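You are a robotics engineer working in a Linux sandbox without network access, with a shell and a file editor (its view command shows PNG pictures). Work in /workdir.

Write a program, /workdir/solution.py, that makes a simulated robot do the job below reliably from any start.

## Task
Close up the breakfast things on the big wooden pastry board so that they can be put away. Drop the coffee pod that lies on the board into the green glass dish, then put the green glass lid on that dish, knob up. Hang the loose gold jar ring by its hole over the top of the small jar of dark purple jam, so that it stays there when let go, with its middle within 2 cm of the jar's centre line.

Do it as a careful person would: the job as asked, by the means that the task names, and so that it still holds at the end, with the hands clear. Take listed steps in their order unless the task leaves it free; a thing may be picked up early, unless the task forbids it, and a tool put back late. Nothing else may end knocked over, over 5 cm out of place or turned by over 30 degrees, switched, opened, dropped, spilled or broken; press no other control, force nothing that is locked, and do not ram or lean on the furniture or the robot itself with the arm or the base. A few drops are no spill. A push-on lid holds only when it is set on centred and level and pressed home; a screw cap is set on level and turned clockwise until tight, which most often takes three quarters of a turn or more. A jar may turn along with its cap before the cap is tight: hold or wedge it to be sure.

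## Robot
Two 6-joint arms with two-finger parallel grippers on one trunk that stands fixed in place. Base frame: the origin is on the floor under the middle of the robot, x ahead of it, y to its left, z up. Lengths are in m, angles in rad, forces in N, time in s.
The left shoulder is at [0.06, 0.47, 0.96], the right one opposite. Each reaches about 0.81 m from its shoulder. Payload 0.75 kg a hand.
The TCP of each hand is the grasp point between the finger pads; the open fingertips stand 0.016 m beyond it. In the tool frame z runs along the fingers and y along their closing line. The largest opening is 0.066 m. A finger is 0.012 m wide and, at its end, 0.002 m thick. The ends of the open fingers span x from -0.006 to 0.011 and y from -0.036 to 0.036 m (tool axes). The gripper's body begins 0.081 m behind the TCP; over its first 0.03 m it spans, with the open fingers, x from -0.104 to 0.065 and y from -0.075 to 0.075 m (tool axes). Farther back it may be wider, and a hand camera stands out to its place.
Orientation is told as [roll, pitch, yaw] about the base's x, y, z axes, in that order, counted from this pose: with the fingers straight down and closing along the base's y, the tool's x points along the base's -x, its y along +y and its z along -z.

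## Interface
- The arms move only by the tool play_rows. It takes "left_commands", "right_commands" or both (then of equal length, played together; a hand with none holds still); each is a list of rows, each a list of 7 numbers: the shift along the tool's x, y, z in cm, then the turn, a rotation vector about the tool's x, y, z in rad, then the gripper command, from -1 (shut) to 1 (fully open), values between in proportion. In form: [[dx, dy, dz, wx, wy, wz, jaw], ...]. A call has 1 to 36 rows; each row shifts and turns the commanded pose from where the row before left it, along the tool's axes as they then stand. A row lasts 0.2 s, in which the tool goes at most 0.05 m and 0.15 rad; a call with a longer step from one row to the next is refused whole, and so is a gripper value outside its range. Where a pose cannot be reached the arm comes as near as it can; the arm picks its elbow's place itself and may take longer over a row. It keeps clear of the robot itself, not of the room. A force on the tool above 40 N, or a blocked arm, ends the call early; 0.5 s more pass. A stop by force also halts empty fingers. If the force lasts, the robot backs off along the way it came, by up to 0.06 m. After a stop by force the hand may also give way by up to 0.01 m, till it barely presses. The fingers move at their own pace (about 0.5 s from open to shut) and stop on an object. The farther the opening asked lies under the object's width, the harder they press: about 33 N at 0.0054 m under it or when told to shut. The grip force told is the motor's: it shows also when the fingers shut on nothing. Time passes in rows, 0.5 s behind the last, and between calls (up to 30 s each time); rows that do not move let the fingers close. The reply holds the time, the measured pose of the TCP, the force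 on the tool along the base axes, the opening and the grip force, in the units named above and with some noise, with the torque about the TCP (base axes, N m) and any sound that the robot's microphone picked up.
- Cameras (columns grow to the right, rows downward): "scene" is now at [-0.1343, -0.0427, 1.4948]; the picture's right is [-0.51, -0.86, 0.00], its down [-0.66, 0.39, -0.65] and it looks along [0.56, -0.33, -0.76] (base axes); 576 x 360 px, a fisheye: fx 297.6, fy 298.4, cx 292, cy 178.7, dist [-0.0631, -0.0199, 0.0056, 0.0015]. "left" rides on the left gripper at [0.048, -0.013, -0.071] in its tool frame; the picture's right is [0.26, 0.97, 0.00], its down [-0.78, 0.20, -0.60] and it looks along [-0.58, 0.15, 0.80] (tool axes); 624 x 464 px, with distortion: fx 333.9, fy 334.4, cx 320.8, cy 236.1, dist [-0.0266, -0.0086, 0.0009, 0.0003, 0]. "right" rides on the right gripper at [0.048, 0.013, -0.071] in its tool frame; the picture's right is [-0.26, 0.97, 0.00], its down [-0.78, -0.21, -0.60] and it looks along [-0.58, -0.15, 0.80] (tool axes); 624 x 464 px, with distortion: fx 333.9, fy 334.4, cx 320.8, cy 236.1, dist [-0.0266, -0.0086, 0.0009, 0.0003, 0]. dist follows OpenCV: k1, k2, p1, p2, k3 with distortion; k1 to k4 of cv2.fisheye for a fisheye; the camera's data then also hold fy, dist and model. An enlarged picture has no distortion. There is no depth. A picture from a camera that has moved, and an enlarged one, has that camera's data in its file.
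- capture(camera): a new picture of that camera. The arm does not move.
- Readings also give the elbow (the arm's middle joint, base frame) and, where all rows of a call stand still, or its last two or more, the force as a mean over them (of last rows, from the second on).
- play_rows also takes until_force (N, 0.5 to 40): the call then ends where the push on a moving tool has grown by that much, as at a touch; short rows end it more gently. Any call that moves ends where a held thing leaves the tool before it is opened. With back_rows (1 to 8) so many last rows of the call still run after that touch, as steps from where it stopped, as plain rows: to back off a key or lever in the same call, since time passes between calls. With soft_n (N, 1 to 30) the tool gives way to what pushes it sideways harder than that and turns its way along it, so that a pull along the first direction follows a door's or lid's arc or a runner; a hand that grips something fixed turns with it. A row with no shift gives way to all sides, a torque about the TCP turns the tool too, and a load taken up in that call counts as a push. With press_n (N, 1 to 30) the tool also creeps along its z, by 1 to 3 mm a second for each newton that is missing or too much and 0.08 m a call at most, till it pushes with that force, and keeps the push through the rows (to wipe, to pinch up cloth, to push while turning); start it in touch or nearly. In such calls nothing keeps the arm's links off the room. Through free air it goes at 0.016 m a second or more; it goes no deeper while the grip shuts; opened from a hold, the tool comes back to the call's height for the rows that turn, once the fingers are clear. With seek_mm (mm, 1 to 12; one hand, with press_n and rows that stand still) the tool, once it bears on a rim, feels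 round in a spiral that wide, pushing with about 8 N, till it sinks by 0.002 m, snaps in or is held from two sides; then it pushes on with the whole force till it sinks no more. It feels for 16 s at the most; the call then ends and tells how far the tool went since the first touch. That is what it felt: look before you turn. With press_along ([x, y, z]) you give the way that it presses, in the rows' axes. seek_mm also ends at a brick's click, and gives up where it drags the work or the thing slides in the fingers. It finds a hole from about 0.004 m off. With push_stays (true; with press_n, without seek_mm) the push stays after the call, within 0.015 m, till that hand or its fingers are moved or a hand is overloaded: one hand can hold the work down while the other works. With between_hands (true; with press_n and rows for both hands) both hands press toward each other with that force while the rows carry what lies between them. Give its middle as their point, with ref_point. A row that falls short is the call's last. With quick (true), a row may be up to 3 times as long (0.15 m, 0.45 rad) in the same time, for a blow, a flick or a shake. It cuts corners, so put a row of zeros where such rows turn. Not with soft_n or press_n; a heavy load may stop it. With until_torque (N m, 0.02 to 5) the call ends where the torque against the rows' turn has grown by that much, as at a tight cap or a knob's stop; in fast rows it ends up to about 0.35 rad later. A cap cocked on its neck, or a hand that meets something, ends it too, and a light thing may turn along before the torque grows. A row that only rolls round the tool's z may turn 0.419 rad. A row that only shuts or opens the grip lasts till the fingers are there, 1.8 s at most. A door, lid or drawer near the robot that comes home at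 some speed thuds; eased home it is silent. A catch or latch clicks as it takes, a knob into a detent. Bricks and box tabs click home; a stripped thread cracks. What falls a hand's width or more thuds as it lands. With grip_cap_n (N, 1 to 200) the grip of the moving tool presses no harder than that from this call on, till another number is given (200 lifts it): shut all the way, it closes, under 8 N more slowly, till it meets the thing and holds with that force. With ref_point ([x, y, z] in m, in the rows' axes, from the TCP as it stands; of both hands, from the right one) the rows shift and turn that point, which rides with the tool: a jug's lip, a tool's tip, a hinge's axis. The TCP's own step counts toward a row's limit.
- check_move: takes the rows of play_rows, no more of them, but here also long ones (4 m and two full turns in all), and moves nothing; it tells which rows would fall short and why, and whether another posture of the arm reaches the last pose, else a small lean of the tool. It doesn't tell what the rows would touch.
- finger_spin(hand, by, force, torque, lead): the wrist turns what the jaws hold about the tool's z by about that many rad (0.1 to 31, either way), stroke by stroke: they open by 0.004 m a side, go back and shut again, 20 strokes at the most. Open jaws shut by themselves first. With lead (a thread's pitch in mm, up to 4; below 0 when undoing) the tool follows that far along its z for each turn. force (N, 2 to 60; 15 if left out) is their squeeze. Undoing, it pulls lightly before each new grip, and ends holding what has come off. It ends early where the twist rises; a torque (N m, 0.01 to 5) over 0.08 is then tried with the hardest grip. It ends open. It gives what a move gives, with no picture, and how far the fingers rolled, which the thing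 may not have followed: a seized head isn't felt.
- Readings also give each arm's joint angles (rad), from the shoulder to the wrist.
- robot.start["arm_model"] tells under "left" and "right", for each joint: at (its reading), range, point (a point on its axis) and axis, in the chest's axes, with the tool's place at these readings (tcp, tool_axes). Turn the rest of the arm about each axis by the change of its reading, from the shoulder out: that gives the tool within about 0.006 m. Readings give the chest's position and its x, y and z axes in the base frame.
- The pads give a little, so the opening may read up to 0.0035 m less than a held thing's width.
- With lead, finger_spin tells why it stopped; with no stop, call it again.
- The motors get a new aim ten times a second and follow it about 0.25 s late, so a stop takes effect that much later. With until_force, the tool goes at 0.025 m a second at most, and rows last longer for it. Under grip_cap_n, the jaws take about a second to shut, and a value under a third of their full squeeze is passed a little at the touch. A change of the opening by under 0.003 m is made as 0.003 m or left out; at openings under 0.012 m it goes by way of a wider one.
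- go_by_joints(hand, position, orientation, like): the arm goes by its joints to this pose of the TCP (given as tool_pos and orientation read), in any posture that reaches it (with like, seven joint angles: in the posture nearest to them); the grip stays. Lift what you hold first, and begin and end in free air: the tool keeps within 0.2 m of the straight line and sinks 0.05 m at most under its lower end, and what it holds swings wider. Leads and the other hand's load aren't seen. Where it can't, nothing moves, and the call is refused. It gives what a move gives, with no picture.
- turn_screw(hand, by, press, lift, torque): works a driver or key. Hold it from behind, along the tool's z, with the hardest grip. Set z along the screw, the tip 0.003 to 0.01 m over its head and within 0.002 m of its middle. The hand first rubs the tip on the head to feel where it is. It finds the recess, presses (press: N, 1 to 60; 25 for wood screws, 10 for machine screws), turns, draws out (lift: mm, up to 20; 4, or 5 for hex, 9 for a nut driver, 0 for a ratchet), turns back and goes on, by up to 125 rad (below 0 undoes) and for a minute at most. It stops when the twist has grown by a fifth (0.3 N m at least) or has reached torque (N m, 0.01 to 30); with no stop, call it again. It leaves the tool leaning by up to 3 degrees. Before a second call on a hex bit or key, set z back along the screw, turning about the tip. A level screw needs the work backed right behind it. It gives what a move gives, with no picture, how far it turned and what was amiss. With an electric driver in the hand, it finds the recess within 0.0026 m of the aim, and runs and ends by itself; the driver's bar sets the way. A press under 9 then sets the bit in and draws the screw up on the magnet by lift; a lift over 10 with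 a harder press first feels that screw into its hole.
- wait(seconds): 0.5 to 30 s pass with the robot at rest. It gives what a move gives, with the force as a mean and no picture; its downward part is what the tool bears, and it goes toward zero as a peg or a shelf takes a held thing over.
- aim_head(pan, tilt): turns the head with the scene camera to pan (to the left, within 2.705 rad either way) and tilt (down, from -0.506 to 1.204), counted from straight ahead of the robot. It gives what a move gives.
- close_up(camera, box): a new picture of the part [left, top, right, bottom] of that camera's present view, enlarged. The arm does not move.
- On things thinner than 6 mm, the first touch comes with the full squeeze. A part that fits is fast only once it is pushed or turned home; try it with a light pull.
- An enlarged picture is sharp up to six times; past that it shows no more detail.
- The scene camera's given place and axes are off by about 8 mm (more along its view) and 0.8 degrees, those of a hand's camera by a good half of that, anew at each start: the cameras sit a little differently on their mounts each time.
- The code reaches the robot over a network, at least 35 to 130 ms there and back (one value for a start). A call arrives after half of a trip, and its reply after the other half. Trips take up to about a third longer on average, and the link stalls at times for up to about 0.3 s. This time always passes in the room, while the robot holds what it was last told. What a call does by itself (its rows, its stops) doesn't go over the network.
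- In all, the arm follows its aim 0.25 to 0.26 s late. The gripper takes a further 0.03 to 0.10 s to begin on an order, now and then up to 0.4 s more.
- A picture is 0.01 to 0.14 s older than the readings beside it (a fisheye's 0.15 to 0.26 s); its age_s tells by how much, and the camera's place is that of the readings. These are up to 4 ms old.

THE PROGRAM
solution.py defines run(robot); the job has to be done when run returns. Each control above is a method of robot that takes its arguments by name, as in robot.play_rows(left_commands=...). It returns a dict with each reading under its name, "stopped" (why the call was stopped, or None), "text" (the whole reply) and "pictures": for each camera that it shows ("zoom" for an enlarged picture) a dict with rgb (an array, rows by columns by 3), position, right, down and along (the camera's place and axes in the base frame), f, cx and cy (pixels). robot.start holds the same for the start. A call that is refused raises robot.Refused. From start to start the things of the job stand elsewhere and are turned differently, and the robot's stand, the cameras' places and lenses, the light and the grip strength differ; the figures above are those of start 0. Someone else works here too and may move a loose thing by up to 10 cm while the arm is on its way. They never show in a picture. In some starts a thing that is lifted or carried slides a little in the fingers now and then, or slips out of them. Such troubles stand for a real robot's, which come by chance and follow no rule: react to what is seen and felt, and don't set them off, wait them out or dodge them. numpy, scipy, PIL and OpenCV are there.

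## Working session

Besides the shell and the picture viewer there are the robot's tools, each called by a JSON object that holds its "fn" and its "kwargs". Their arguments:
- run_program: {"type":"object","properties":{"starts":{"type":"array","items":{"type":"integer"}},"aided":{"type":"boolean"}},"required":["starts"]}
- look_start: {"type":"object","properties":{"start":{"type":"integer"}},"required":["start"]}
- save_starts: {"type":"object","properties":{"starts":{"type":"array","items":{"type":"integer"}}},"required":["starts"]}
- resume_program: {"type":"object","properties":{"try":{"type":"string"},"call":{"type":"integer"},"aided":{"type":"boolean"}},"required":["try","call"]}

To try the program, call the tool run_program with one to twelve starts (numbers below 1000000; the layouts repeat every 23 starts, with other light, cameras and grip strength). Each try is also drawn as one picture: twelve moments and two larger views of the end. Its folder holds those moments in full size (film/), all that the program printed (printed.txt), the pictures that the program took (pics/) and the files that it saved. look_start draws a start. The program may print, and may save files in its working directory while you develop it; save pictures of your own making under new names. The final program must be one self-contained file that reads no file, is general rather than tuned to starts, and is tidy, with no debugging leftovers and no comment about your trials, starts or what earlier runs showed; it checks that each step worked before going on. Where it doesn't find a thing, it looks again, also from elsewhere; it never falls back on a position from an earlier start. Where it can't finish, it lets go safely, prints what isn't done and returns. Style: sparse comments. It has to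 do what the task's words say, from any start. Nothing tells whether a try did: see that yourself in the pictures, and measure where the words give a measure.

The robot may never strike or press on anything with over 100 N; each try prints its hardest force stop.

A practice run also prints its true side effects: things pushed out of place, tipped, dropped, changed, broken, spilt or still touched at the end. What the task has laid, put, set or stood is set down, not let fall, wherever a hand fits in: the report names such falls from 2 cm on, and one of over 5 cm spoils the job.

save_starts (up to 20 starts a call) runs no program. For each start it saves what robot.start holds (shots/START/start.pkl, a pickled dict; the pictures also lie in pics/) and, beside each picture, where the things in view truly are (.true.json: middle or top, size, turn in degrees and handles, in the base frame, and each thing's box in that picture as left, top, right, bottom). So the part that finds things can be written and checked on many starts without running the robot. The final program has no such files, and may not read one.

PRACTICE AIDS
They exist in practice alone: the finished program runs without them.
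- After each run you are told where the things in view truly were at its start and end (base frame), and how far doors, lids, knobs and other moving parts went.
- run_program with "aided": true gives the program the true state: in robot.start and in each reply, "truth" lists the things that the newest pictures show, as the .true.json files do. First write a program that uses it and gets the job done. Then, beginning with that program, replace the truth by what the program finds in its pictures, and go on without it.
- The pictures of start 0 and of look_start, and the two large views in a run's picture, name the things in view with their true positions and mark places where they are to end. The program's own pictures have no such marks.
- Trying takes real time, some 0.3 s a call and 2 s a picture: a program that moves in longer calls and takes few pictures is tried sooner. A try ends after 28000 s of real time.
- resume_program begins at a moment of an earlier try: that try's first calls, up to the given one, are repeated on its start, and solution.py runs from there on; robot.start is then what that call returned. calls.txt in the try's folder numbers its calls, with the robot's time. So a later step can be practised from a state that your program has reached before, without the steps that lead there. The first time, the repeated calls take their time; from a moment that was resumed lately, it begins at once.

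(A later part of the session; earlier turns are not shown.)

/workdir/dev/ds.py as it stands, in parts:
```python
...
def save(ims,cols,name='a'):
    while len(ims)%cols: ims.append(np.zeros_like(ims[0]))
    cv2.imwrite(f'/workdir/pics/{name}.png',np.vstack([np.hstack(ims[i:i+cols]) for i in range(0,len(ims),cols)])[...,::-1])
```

{"fn": "run_program", "kwargs": {"starts": [248,249,250,251,252,253,254,255,256,257,258,259]}}

```text
start 248: the program ran to its end; ended at 159 s after 156 calls; force stops 0; side effects: none; picture: runs/110_start248/film.png
truly, at the start (base frame, m): coffee pod middle [0.494, 0.185, 0.956], turned 0.0 degrees; candy dish middle [0.514, -0.035, 0.967], turned 0.0 degrees; candy dish lid middle [0.514, -0.185, 0.983], turned 0.0 degrees; jar ring middle [0.496, 0.09, 0.942], turned 0.0 degrees; preserve jar middle [0.589, 0.08, 0.98], turned 0.0 degrees; ramekin middle [0.584, 0.195, 0.957], turned 0.0 degrees
truly, at the end (base frame, m): candy dish middle [0.514, -0.035, 0.967], turned 0.0 degrees; candy dish lid middle [0.515, -0.036, 1.049], turned 27.0 degrees; jar ring middle [0.593, 0.079, 1.004], turned -24.0 degrees; preserve jar middle [0.59, 0.08, 0.98], turned -2.0 degrees; ramekin middle [0.584, 0.195, 0.957], turned 0.0 degrees
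truly, parts that move: island top drawer slides from 0 (shut) to 410 (open) mm: 0 at the start, 0 to 0 on the way, 0 at the end
Done.

start 249: the program ran to its end; ended at 146 s after 144 calls; force stops 0; side effects: none; picture: runs/110_start249/film.png
truly, at the start (base frame, m): coffee pod middle [0.555, 0.159, 0.956], turned 0.0 degrees; candy dish middle [0.575, -0.061, 0.967], turned 0.0 degrees; candy dish lid middle [0.575, -0.211, 0.983], turned 0.0 degrees; jar ring middle [0.557, 0.064, 0.942], turned 0.0 degrees; preserve jar middle [0.65, 0.054, 0.98], turned 0.0 degrees
truly, at the end (base frame, m): candy dish middle [0.575, -0.061, 0.967], turned 0.0 degrees; candy dish lid middle [0.576, -0.063, 1.049], turned 12.0 degrees; jar ring middle [0.648, 0.05, 1.004], turned -21.0 degrees; preserve jar middle [0.646, 0.051, 0.98], turned 5.0 degrees
truly, parts that move: island top drawer slides from 0 (shut) to 410 (open) mm: 0 at the start, 0 to 0 on the way, 0 at the end
Done.

start 250: the program ran to its end; ended at 152 s after 145 calls; force stops 0; side effects: none; picture: runs/110_start250/film.png
truly, at the start (base frame, m): coffee pod middle [0.481, 0.135, 0.956], turned 0.0 degrees; candy dish middle [0.501, -0.085, 0.967], turned 0.0 degrees; candy dish lid middle [0.501, -0.235, 0.983], turned 0.0 degrees; jar ring middle [0.483, 0.04, 0.942], turned 0.0 degrees; preserve jar middle [0.576, 0.03, 0.98], turned 0.0 degrees
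truly, at the end (base frame, m): candy dish middle [0.501, -0.085, 0.967], turned 0.0 degrees; candy dish lid middle [0.5, -0.084, 1.049], turned 34.0 degrees; jar ring middle [0.582, 0.03, 1.004], turned -33.0 degrees; preserve jar middle [0.58, 0.03, 0.98], turned -5.0 degrees
truly, parts that move: island top drawer slides from 0 (shut) to 410 (open) mm: 0 at the start, 0 to 0 on the way, 0 at the end
Done.

start 251: the program ran to its end; ended at 145 s after 146 calls; force stops 0; side effects: none; picture: runs/110_start251/film.png
truly, at the start (base frame, m): coffee pod middle [0.505, 0.185, 0.956], turned 0.0 degrees; candy dish middle [0.525, -0.035, 0.967], turned 0.0 degrees; candy dish lid middle [0.525, -0.185, 0.983], turned 0.0 degrees; jar ring middle [0.507, 0.09, 0.942], turned 0.0 degrees; preserve jar middle [0.6, 0.08, 0.98], turned 0.0 degrees; ramekin middle [0.595, 0.195, 0.957], turned 0.0 degrees
truly, at the end (base frame, m): candy dish middle [0.525, -0.035, 0.967], turned 0.0 degrees; candy dish lid middle [0.525, -0.036, 1.049], turned 18.0 degrees; jar ring middle [0.602, 0.078, 1.004], turned -28.0 degrees; preserve jar middle [0.6, 0.079, 0.98], turned -1.0 degrees
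truly, parts that move: island top drawer slides from 0 (shut) to 410 (open) mm: 0 at the start, 0 to 0 on the way, 0 at the end
Done.

start 252: the program ran to its end; ended at 186 s after 186 calls; force stops 0; side effects: none; picture: runs/110_start252/film.png
truly, at the start (base frame, m): coffee pod middle [0.451, 0.235, 0.956], turned 0.0 degrees; candy dish middle [0.471, 0.015, 0.967], turned 0.0 degrees; candy dish lid middle [0.471, -0.135, 0.983], turned 0.0 degrees; jar ring middle [0.453, 0.14, 0.942], turned 0.0 degrees; preserve jar middle [0.546, 0.13, 0.98], turned 0.0 degrees; ramekin middle [0.541, 0.245, 0.957], turned 0.0 degrees
truly, at the end (base frame, m): coffee pod middle [0.474, 0.019, 0.963], turned -59.0 degrees; candy dish middle [0.47, 0.015, 0.967], turned 0.0 degrees; candy dish lid middle [0.477, 0.016, 1.049], turned -1.0 degrees; jar ring middle [0.551, 0.127, 1.004], turned -22.0 degrees; preserve jar middle [0.548, 0.128, 0.98], turned 0.0 degrees; ramekin middle [0.541, 0.245, 0.957], turned 0.0 degrees
truly, parts that move: island top drawer slides from 0 (shut) to 410 (open) mm: 0 at the start, 0 to 0 on the way, 0 at the end
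Setback: the right arm was stopped: stopped in row 12 (right hand): the held thing left the tool; the commanded pose is now the measured one
Done.

start 253: the program ran to its end; ended at 158 s after 153 calls; force stops 0; side effects: none; picture: runs/110_start253/film.png
truly, at the start (base frame, m): coffee pod middle [0.485, 0.135, 0.956], turned 0.0 degrees; candy dish middle [0.505, -0.085, 0.967], turned 0.0 degrees; candy dish lid middle [0.505, -0.235, 0.983], turned 0.0 degrees; jar ring middle [0.487, 0.04, 0.942], turned 0.0 degrees; preserve jar middle [0.58, 0.03, 0.98], turned 0.0 degrees
truly, at the end (base frame, m): candy dish middle [0.505, -0.085, 0.967], turned 0.0 degrees; candy dish lid middle [0.502, -0.086, 1.049], turned 29.0 degrees; jar ring middle [0.586, 0.029, 1.004], turned -34.0 degrees; preserve jar middle [0.584, 0.03, 0.98], turned -5.0 degrees
truly, parts that move: island top drawer slides from 0 (shut) to 410 (open) mm: 0 at the start, 0 to 0 on the way, 0 at the end
Done.

start 254: the program ran to its end; ended at 156 s after 156 calls; force stops 0; side effects: none; picture: runs/110_start254/film.png
truly, at the start (base frame, m): coffee pod middle [0.421, 0.135, 0.956], turned 0.0 degrees; candy dish middle [0.441, -0.085, 0.967], turned 0.0 degrees; candy dish lid middle [0.441, -0.235, 0.983], turned 0.0 degrees; jar ring middle [0.423, 0.04, 0.942], turned 0.0 degrees; preserve jar middle [0.516, 0.03, 0.98], turned 0.0 degrees; ramekin middle [0.511, 0.145, 0.957], turned 0.0 degrees
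truly, at the end (base frame, m): candy dish middle [0.441, -0.085, 0.967], turned 0.0 degrees; candy dish lid middle [0.443, -0.082, 1.049], turned 41.0 degrees; jar ring middle [0.519, 0.027, 1.004], turned -42.0 degrees; preserve jar middle [0.518, 0.028, 0.98], turned 1.0 degrees; ramekin middle [0.511, 0.145, 0.957], turned 0.0 degrees
truly, parts that move: island top drawer slides from 0 (shut) to 410 (open) mm: 0 at the start, 0 to 0 on the way, 0 at the end
Done.

start 255: the program ran to its end; ended at 173 s after 173 calls; force stops 0; side effects: none; picture: runs/110_start255/film.png
truly, at the start (base frame, m): coffee pod middle [0.38, 0.135, 0.956], turned 0.0 degrees; candy dish middle [0.4, -0.085, 0.967], turned 0.0 degrees; candy dish lid middle [0.4, -0.235, 0.983], turned 0.0 degrees; jar ring middle [0.382, 0.04, 0.942], turned 0.0 degrees; preserve jar middle [0.475, 0.03, 0.98], turned 0.0 degrees; ramekin middle [0.47, 0.145, 0.957], turned 0.0 degrees
truly, at the end (base frame, m): candy dish middle [0.4, -0.085, 0.967], turned 0.0 degrees; candy dish lid middle [0.4, -0.084, 1.049], turned 35.0 degrees; jar ring middle [0.481, 0.021, 1.004], turned 13.0 degrees; preserve jar middle [0.479, 0.021, 0.98], turned -10.0 degrees; ramekin middle [0.47, 0.145, 0.957], turned 0.0 degrees
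truly, parts that move: island top drawer slides from 0 (shut) to 410 (open) mm: 0 at the start, 0 to 0 on the way, 0 at the end
Done.

start 256: the program ran to its end; ended at 149 s after 148 calls; force stops 0; side effects: none; picture: runs/110_start256/film.png
truly, at the start (base frame, m): coffee pod middle [0.441, 0.235, 0.956], turned 0.0 degrees; candy dish middle [0.461, 0.015, 0.967], turned 0.0 degrees; candy dish lid middle [0.461, -0.135, 0.983], turned 0.0 degrees; jar ring middle [0.443, 0.14, 0.942], turned 0.0 degrees; preserve jar middle [0.536, 0.13, 0.98], turned 0.0 degrees; ramekin middle [0.531, 0.245, 0.957], turned 0.0 degrees
truly, at the end (base frame, m): coffee pod middle [0.468, 0.006, 0.963], turned -41.0 degrees; candy dish middle [0.461, 0.015, 0.967], turned 0.0 degrees; candy dish lid middle [0.465, 0.013, 1.049], turned 17.0 degrees; jar ring middle [0.537, 0.122, 1.004], turned 21.0 degrees; preserve jar middle [0.535, 0.121, 0.98], turned -3.0 degrees; ramekin middle [0.531, 0.245, 0.957], turned 0.0 degrees
truly, parts that move: island top drawer slides from 0 (shut) to 410 (open) mm: 0 at the start, 0 to 0 on the way, 0 at the end
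Done.

start 257: the program ran to its end; ended at 199 s after 195 calls; force stops 0; side effects: none; picture: runs/110_start257/film.png
truly, at the start (base frame, m): coffee pod middle [0.459, 0.135, 0.956], turned 0.0 degrees; candy dish middle [0.479, -0.085, 0.967], turned 0.0 degrees; candy dish lid middle [0.479, -0.235, 0.983], turned 0.0 degrees; jar ring middle [0.461, 0.04, 0.942], turned 0.0 degrees; preserve jar middle [0.554, 0.03, 0.98], turned 0.0 degrees; ramekin middle [0.549, 0.145, 0.957], turned 0.0 degrees
truly, at the end (base frame, m): candy dish middle [0.479, -0.085, 0.967], turned 0.0 degrees; candy dish lid middle [0.48, -0.083, 1.049], turned 34.0 degrees; jar ring middle [0.554, 0.024, 1.004], turned -27.0 degrees; preserve jar middle [0.552, 0.024, 0.98], turned 1.0 degrees
truly, parts that move: island top drawer slides from 0 (shut) to 410 (open) mm: 0 at the start, 0 to 0 on the way, 0 at the end
Setback: the right arm was stopped: stopped in row 5 (right hand): the held thing left the tool; the commanded pose is now the measured one
Setback: the lid has been moved
Done.

start 258: the program ran to its end; ended at 186 s after 182 calls; force stops 0; side effects: none; picture: runs/110_start258/film.png
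truly, at the start (base frame, m): coffee pod middle [0.38, 0.185, 0.956], turned 0.0 degrees; candy dish middle [0.4, -0.035, 0.967], turned 0.0 degrees; candy dish lid middle [0.4, -0.185, 0.983], turned 0.0 degrees; jar ring middle [0.382, 0.09, 0.942], turned 0.0 degrees; preserve jar middle [0.475, 0.08, 0.98], turned 0.0 degrees; ramekin middle [0.47, 0.195, 0.957], turned 0.0 degrees
truly, at the end (base frame, m): candy dish middle [0.4, -0.035, 0.967], turned 0.0 degrees; candy dish lid middle [0.4, -0.033, 1.049], turned 35.0 degrees; jar ring middle [0.475, 0.074, 1.004], turned 21.0 degrees; preserve jar middle [0.473, 0.073, 0.98], turned -4.0 degrees; ramekin middle [0.47, 0.195, 0.957], turned 0.0 degrees
truly, parts that move: island top drawer slides from 0 (shut) to 410 (open) mm: 0 at the start, 0 to 0 on the way, 0 at the end
Setback: the right arm was stopped: stopped in row 5 (right hand): the held thing left the tool; the commanded pose is now the measured one
Done.

start 259: the program ran to its end; ended at 169 s after 169 calls; force stops 0; side effects: none; picture: runs/110_start259/film.png
truly, at the start (base frame, m): coffee pod middle [0.389, 0.235, 0.956], turned 0.0 degrees; candy dish middle [0.409, 0.015, 0.967], turned 0.0 degrees; candy dish lid middle [0.409, -0.135, 0.983], turned 0.0 degrees; jar ring middle [0.391, 0.14, 0.942], turned 0.0 degrees; preserve jar middle [0.484, 0.13, 0.98], turned 0.0 degrees; ramekin middle [0.479, 0.245, 0.957], turned 0.0 degrees
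truly, at the end (base frame, m): candy dish middle [0.409, 0.015, 0.967], turned 0.0 degrees; candy dish lid middle [0.407, 0.017, 1.049], turned 17.0 degrees; jar ring middle [0.492, 0.131, 1.027], turned 27.0 degrees; preserve jar middle [0.487, 0.128, 0.98], turned -2.0 degrees; ramekin middle [0.479, 0.245, 0.957], turned 0.0 degrees
truly, parts that move: island top drawer slides from 0 (shut) to 410 (open) mm: 0 at the start, 0 to 0 on the way, 0 at the end
Done.
```

```bash
cd /workdir && cat /tmp/ver.py; python3 /tmp/ver.py 110; ls -la pics/b.png
```

```text
import glob,sys,json
from PIL import Image, ImageDraw
runs=sorted(glob.glob(f'/workdir/runs/{sys.argv[1]}_*')); S=190
im=Image.new('RGB',(S*6,S*4))
for i,r in enumerate(runs):
    fs=sorted(glob.glob(r+'/pics/*.png')); names=[f.split('/')[-1] for f in fs]
    k=next(j for j,n in enumerate(names) if 'right' in n and int(n[:3])>10); l=max(j for j in range(k) if 'left' in names[j])
    cx=lambda j:json.load(open(fs[j][:-3]+'json'))['cx']
    p=next(j for j in range(l+3,k) if abs(cx(j)-cx(j+1))<12)
    for row,f in enumerate((fs[p],fs[-2])):
        a=Image.open(f).convert('RGB').resize((S,S),Image.LANCZOS); ImageDraw.Draw(a).text((3,3),r[-3:],fill=(0,0,255))
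        im.paste(a,(S*(i%6),S*(2*(i//6)+row)))
im.save('/workdir/pics/b.png')
-rw-r--r-- 1 agent agent 1293840 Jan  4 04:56 pics/b.png
```

View /workdir/pics/b.png

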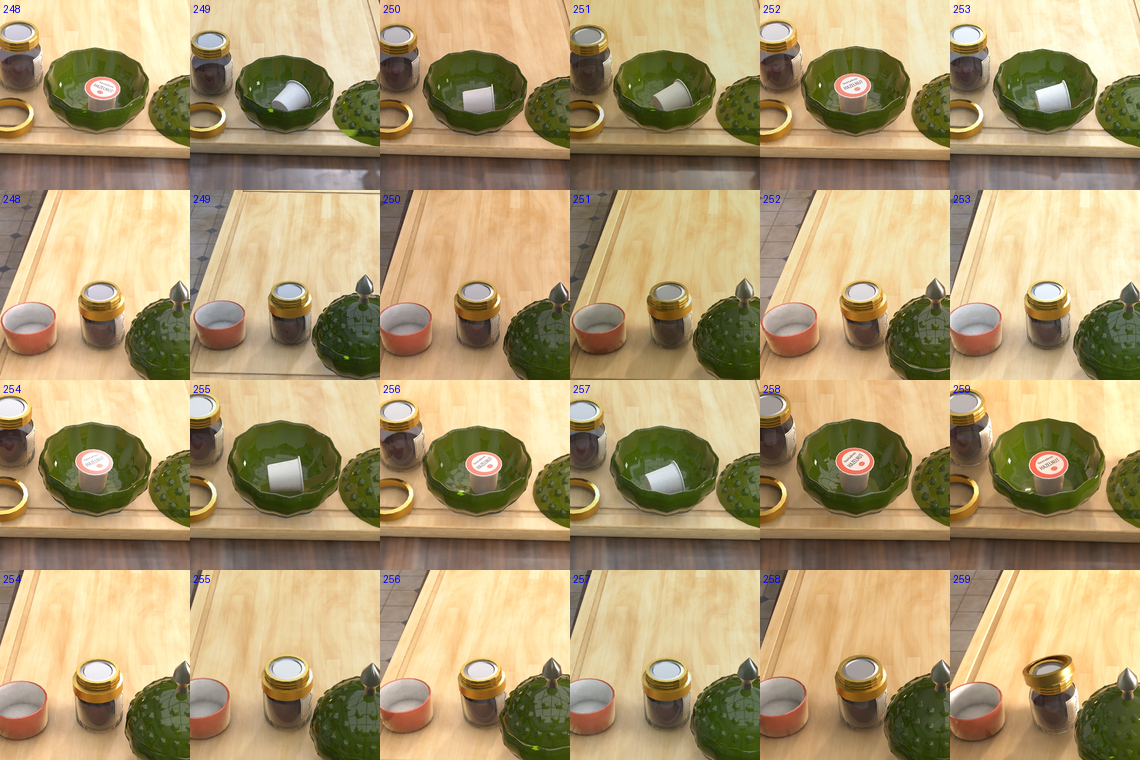

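```bash
cd /workdir && for s in 252 257 258 259; do echo $s; ls runs/110_start$s/pics | grep png | sed 's/.png//' | tr '\n' ' '; echo; ls runs/110_start$s/film | tr '\n' ' '; echo; done; cmp solution.py bak/solution_110.py && echo same
```

```text
252
000_left 000_right 000_scene 003_left 006_right 010_scene 011_zoom 012_zoom 013_zoom 014_zoom 015_zoom 016_zoom 017_zoom 018_zoom 019_zoom 020_zoom 021_zoom 022_zoom 023_zoom 027_zoom 028_left 031_left 034_left 039_left 043_left 044_zoom 045_zoom 057_zoom 058_zoom 059_zoom 060_zoom 061_zoom 062_zoom 063_zoom 064_zoom 065_zoom 066_zoom 067_zoom 071_zoom 072_right 075_right 078_right 082_right 091_zoom 092_zoom 093_zoom 094_zoom 095_zoom 096_zoom 100_zoom 101_left 104_left 109_left 114_left 117_left 118_zoom 119_zoom 134_zoom 135_zoom 136_zoom 137_zoom 141_zoom 142_left 148_left 150_left 163_left 171_right 172_zoom 173_zoom 174_zoom 175_zoom 179_left 180_zoom 181_zoom 182_zoom 183_zoom 185_zoom 186_zoom 192_zoom 193_zoom 195_zoom 196_zoom 209_zoom 210_zoom 211_zoom 
00_0s.png 01_7s.png 02_24s.png 03_36s.png 04_57s.png 05_73s.png 06_92s.png 07_103s.png 08_122s.png 09_140s.png 10_168s.png 11_186s.png 
257
000_left 000_right 000_scene 003_left 006_right 010_scene 011_zoom 012_zoom 013_zoom 014_zoom 015_zoom 016_zoom 017_zoom 018_zoom 019_zoom 020_zoom 021_zoom 022_zoom 023_zoom 027_zoom 028_left 031_left 034_left 039_left 043_left 044_zoom 045_zoom 056_zoom 057_zoom 058_zoom 059_zoom 060_zoom 061_zoom 062_zoom 063_zoom 064_zoom 065_zoom 066_zoom 070_zoom 071_right 074_right 081_right 086_right 095_zoom 096_zoom 097_zoom 098_zoom 099_zoom 100_zoom 101_zoom 105_zoom 111_zoom 112_zoom 113_zoom 114_zoom 115_zoom 116_zoom 117_zoom 118_zoom 122_zoom 123_right 129_right 132_right 141_right 145_right 146_zoom 147_zoom 158_zoom 159_zoom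 160_zoom 161_zoom 165_zoom 166_left 169_left 171_left 178_left 182_right 183_zoom 184_zoom 185_zoom 186_zoom 189_left 190_zoom 191_zoom 192_zoom 193_zoom 196_zoom 197_zoom 203_zoom 204_zoom 206_zoom 207_zoom 220_zoom 221_zoom 222_zoom 
00_0s.png 01_16s.png 02_27s.png 03_47s.png 04_65s.png 05_76s.png 06_96s.png 07_109s.png 08_130s.png 09_154s.png 10_174s.png 11_199s.png 
258
000_left 000_right 000_scene 003_left 006_right 010_scene 011_zoom 012_zoom 013_zoom 014_zoom 015_zoom 016_zoom 017_zoom 018_zoom 019_zoom 020_zoom 021_zoom 022_zoom 023_zoom 028_zoom 029_left 032_left 035_left 040_left 045_left 046_zoom 047_zoom 058_zoom 059_zoom 060_zoom 061_zoom 062_zoom 063_zoom 064_zoom 065_zoom 066_zoom 067_zoom 068_zoom 072_zoom 073_right 077_right 080_right 089_right 098_zoom 099_zoom 100_zoom 101_zoom 102_zoom 103_zoom 104_zoom 105_zoom 111_zoom 112_right 116_right 118_right 123_right 127_right 128_zoom 130_zoom 141_zoom 142_zoom 143_zoom 144_zoom 148_zoom 149_left 152_left 154_left 161_left 167_right 168_zoom 169_zoom 170_zoom 171_zoom 174_left 175_zoom 177_zoom 178_zoom 179_zoom 181_zoom 182_zoom 188_zoom 189_zoom 191_zoom 192_zoom 205_zoom 206_zoom 207_zoom 
00_0s.png 01_7s.png 02_26s.png 03_38s.png 04_61s.png 05_74s.png 06_92s.png 07_103s.png 08_123s.png 09_140s.png 10_168s.png 11_186s.png 
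259
000_left 000_right 000_scene 003_left 006_right 010_scene 011_zoom 012_zoom 013_zoom 014_zoom 015_zoom 016_zoom 017_zoom 018_zoom 019_zoom 020_zoom 021_zoom 022_zoom 023_zoom 027_zoom 028_left 031_left 037_left 047_left 056_left 057_zoom 058_zoom 068_zoom 069_zoom 070_zoom 071_zoom 072_zoom 073_zoom 074_zoom 075_zoom 076_zoom 077_zoom 078_zoom 082_zoom 083_right 087_right 090_right 098_right 104_right 105_zoom 106_zoom 116_zoom 117_zoom 118_zoom 119_zoom 123_zoom 124_left 127_left 130_left 134_left 138_right 139_zoom 140_zoom 141_zoom 142_zoom 145_left 146_zoom 147_zoom 148_zoom 149_zoom 156_zoom 157_zoom 165_zoom 166_zoom 168_zoom 169_zoom 173_zoom 174_zoom 176_zoom 181_zoom 192_zoom 193_zoom 194_zoom 
00_0s.png 01_7s.png 02_24s.png 03_36s.png 04_54s.png 05_66s.png 06_82s.png 07_96s.png 08_117s.png 09_133s.png 10_159s.png 11_169s.png 
same
```

View /workdir/runs/110_start259/film.png

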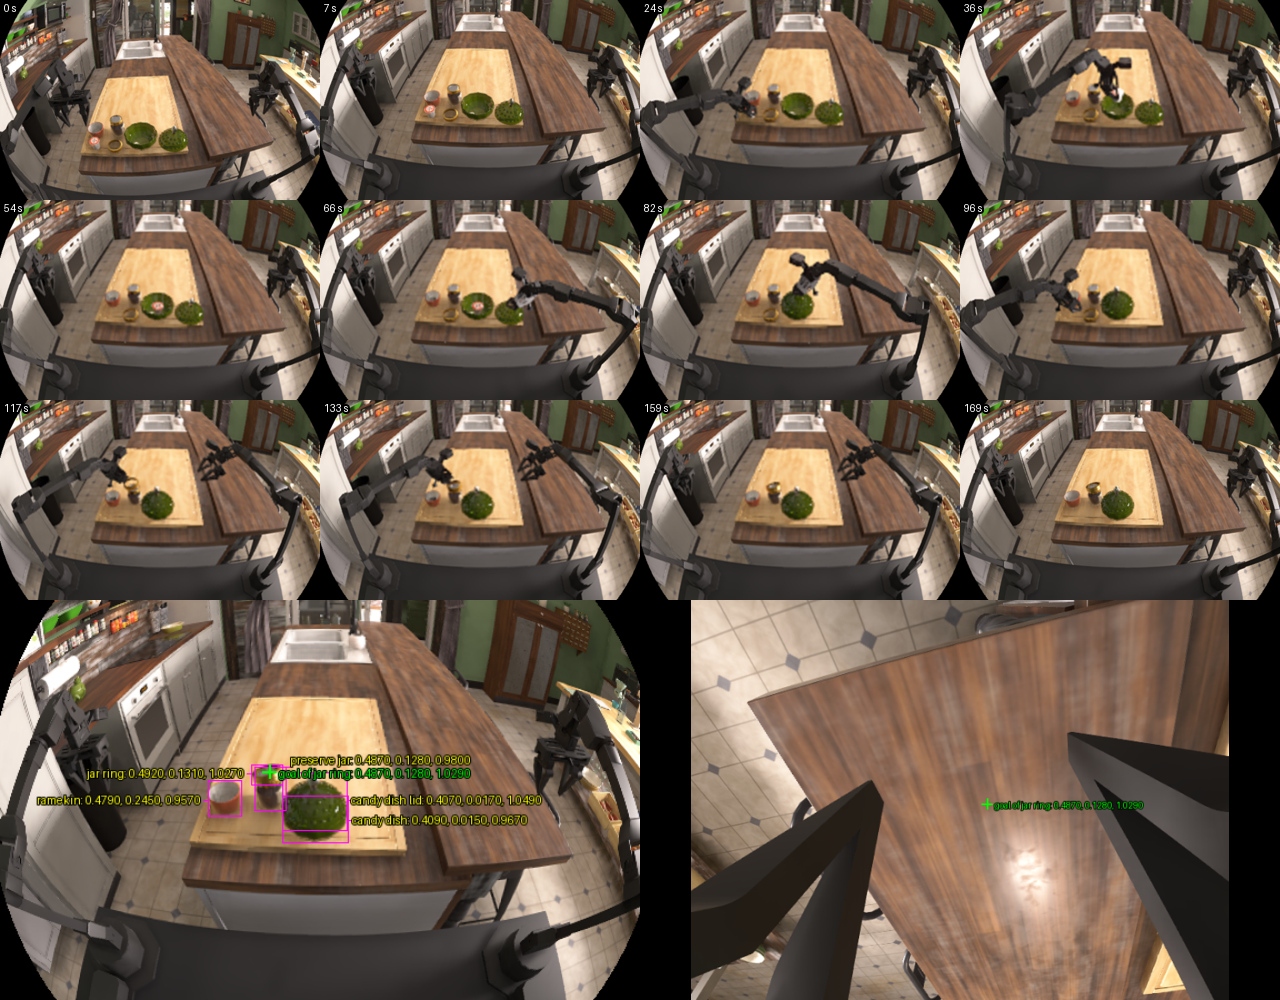

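```bash
cd /workdir && python3 - <<'EOF'
from PIL import Image, ImageDraw
rows={252:['082_right','091_zoom','096_zoom','211_zoom'],257:['086_right','095_zoom','105_zoom','222_zoom'],258:['089_right','098_zoom','105_zoom','207_zoom']}
S=250; im=Image.new('RGB',(S*4,S*3))
for r,(s,ns) in enumerate(rows.items()):
    for c,n in enumerate(ns):
        a=Image.open(f'runs/110_start{s}/pics/{n}.png').convert('RGB').resize((S,S),Image.LANCZOS); ImageDraw.Draw(a).text((3,3),f'{s} {n}',fill=(0,0,255)); im.paste(a,(S*c,S*r))
im.save('pics/c.png')
EOF
```

```text
(no output)
```

View /workdir/pics/c.png

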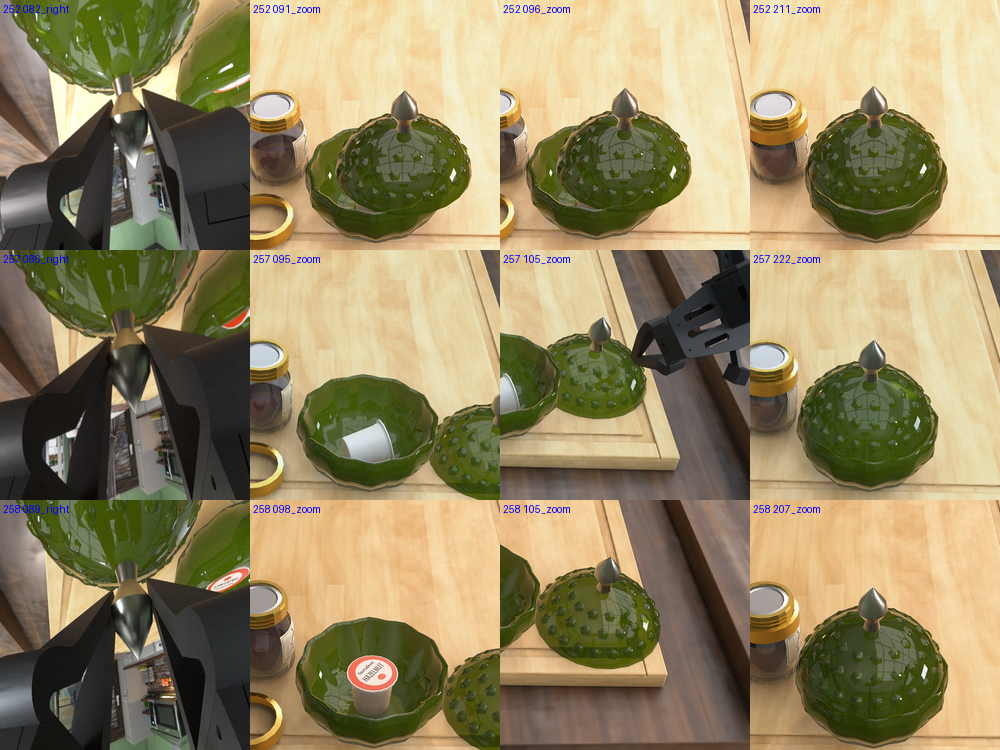

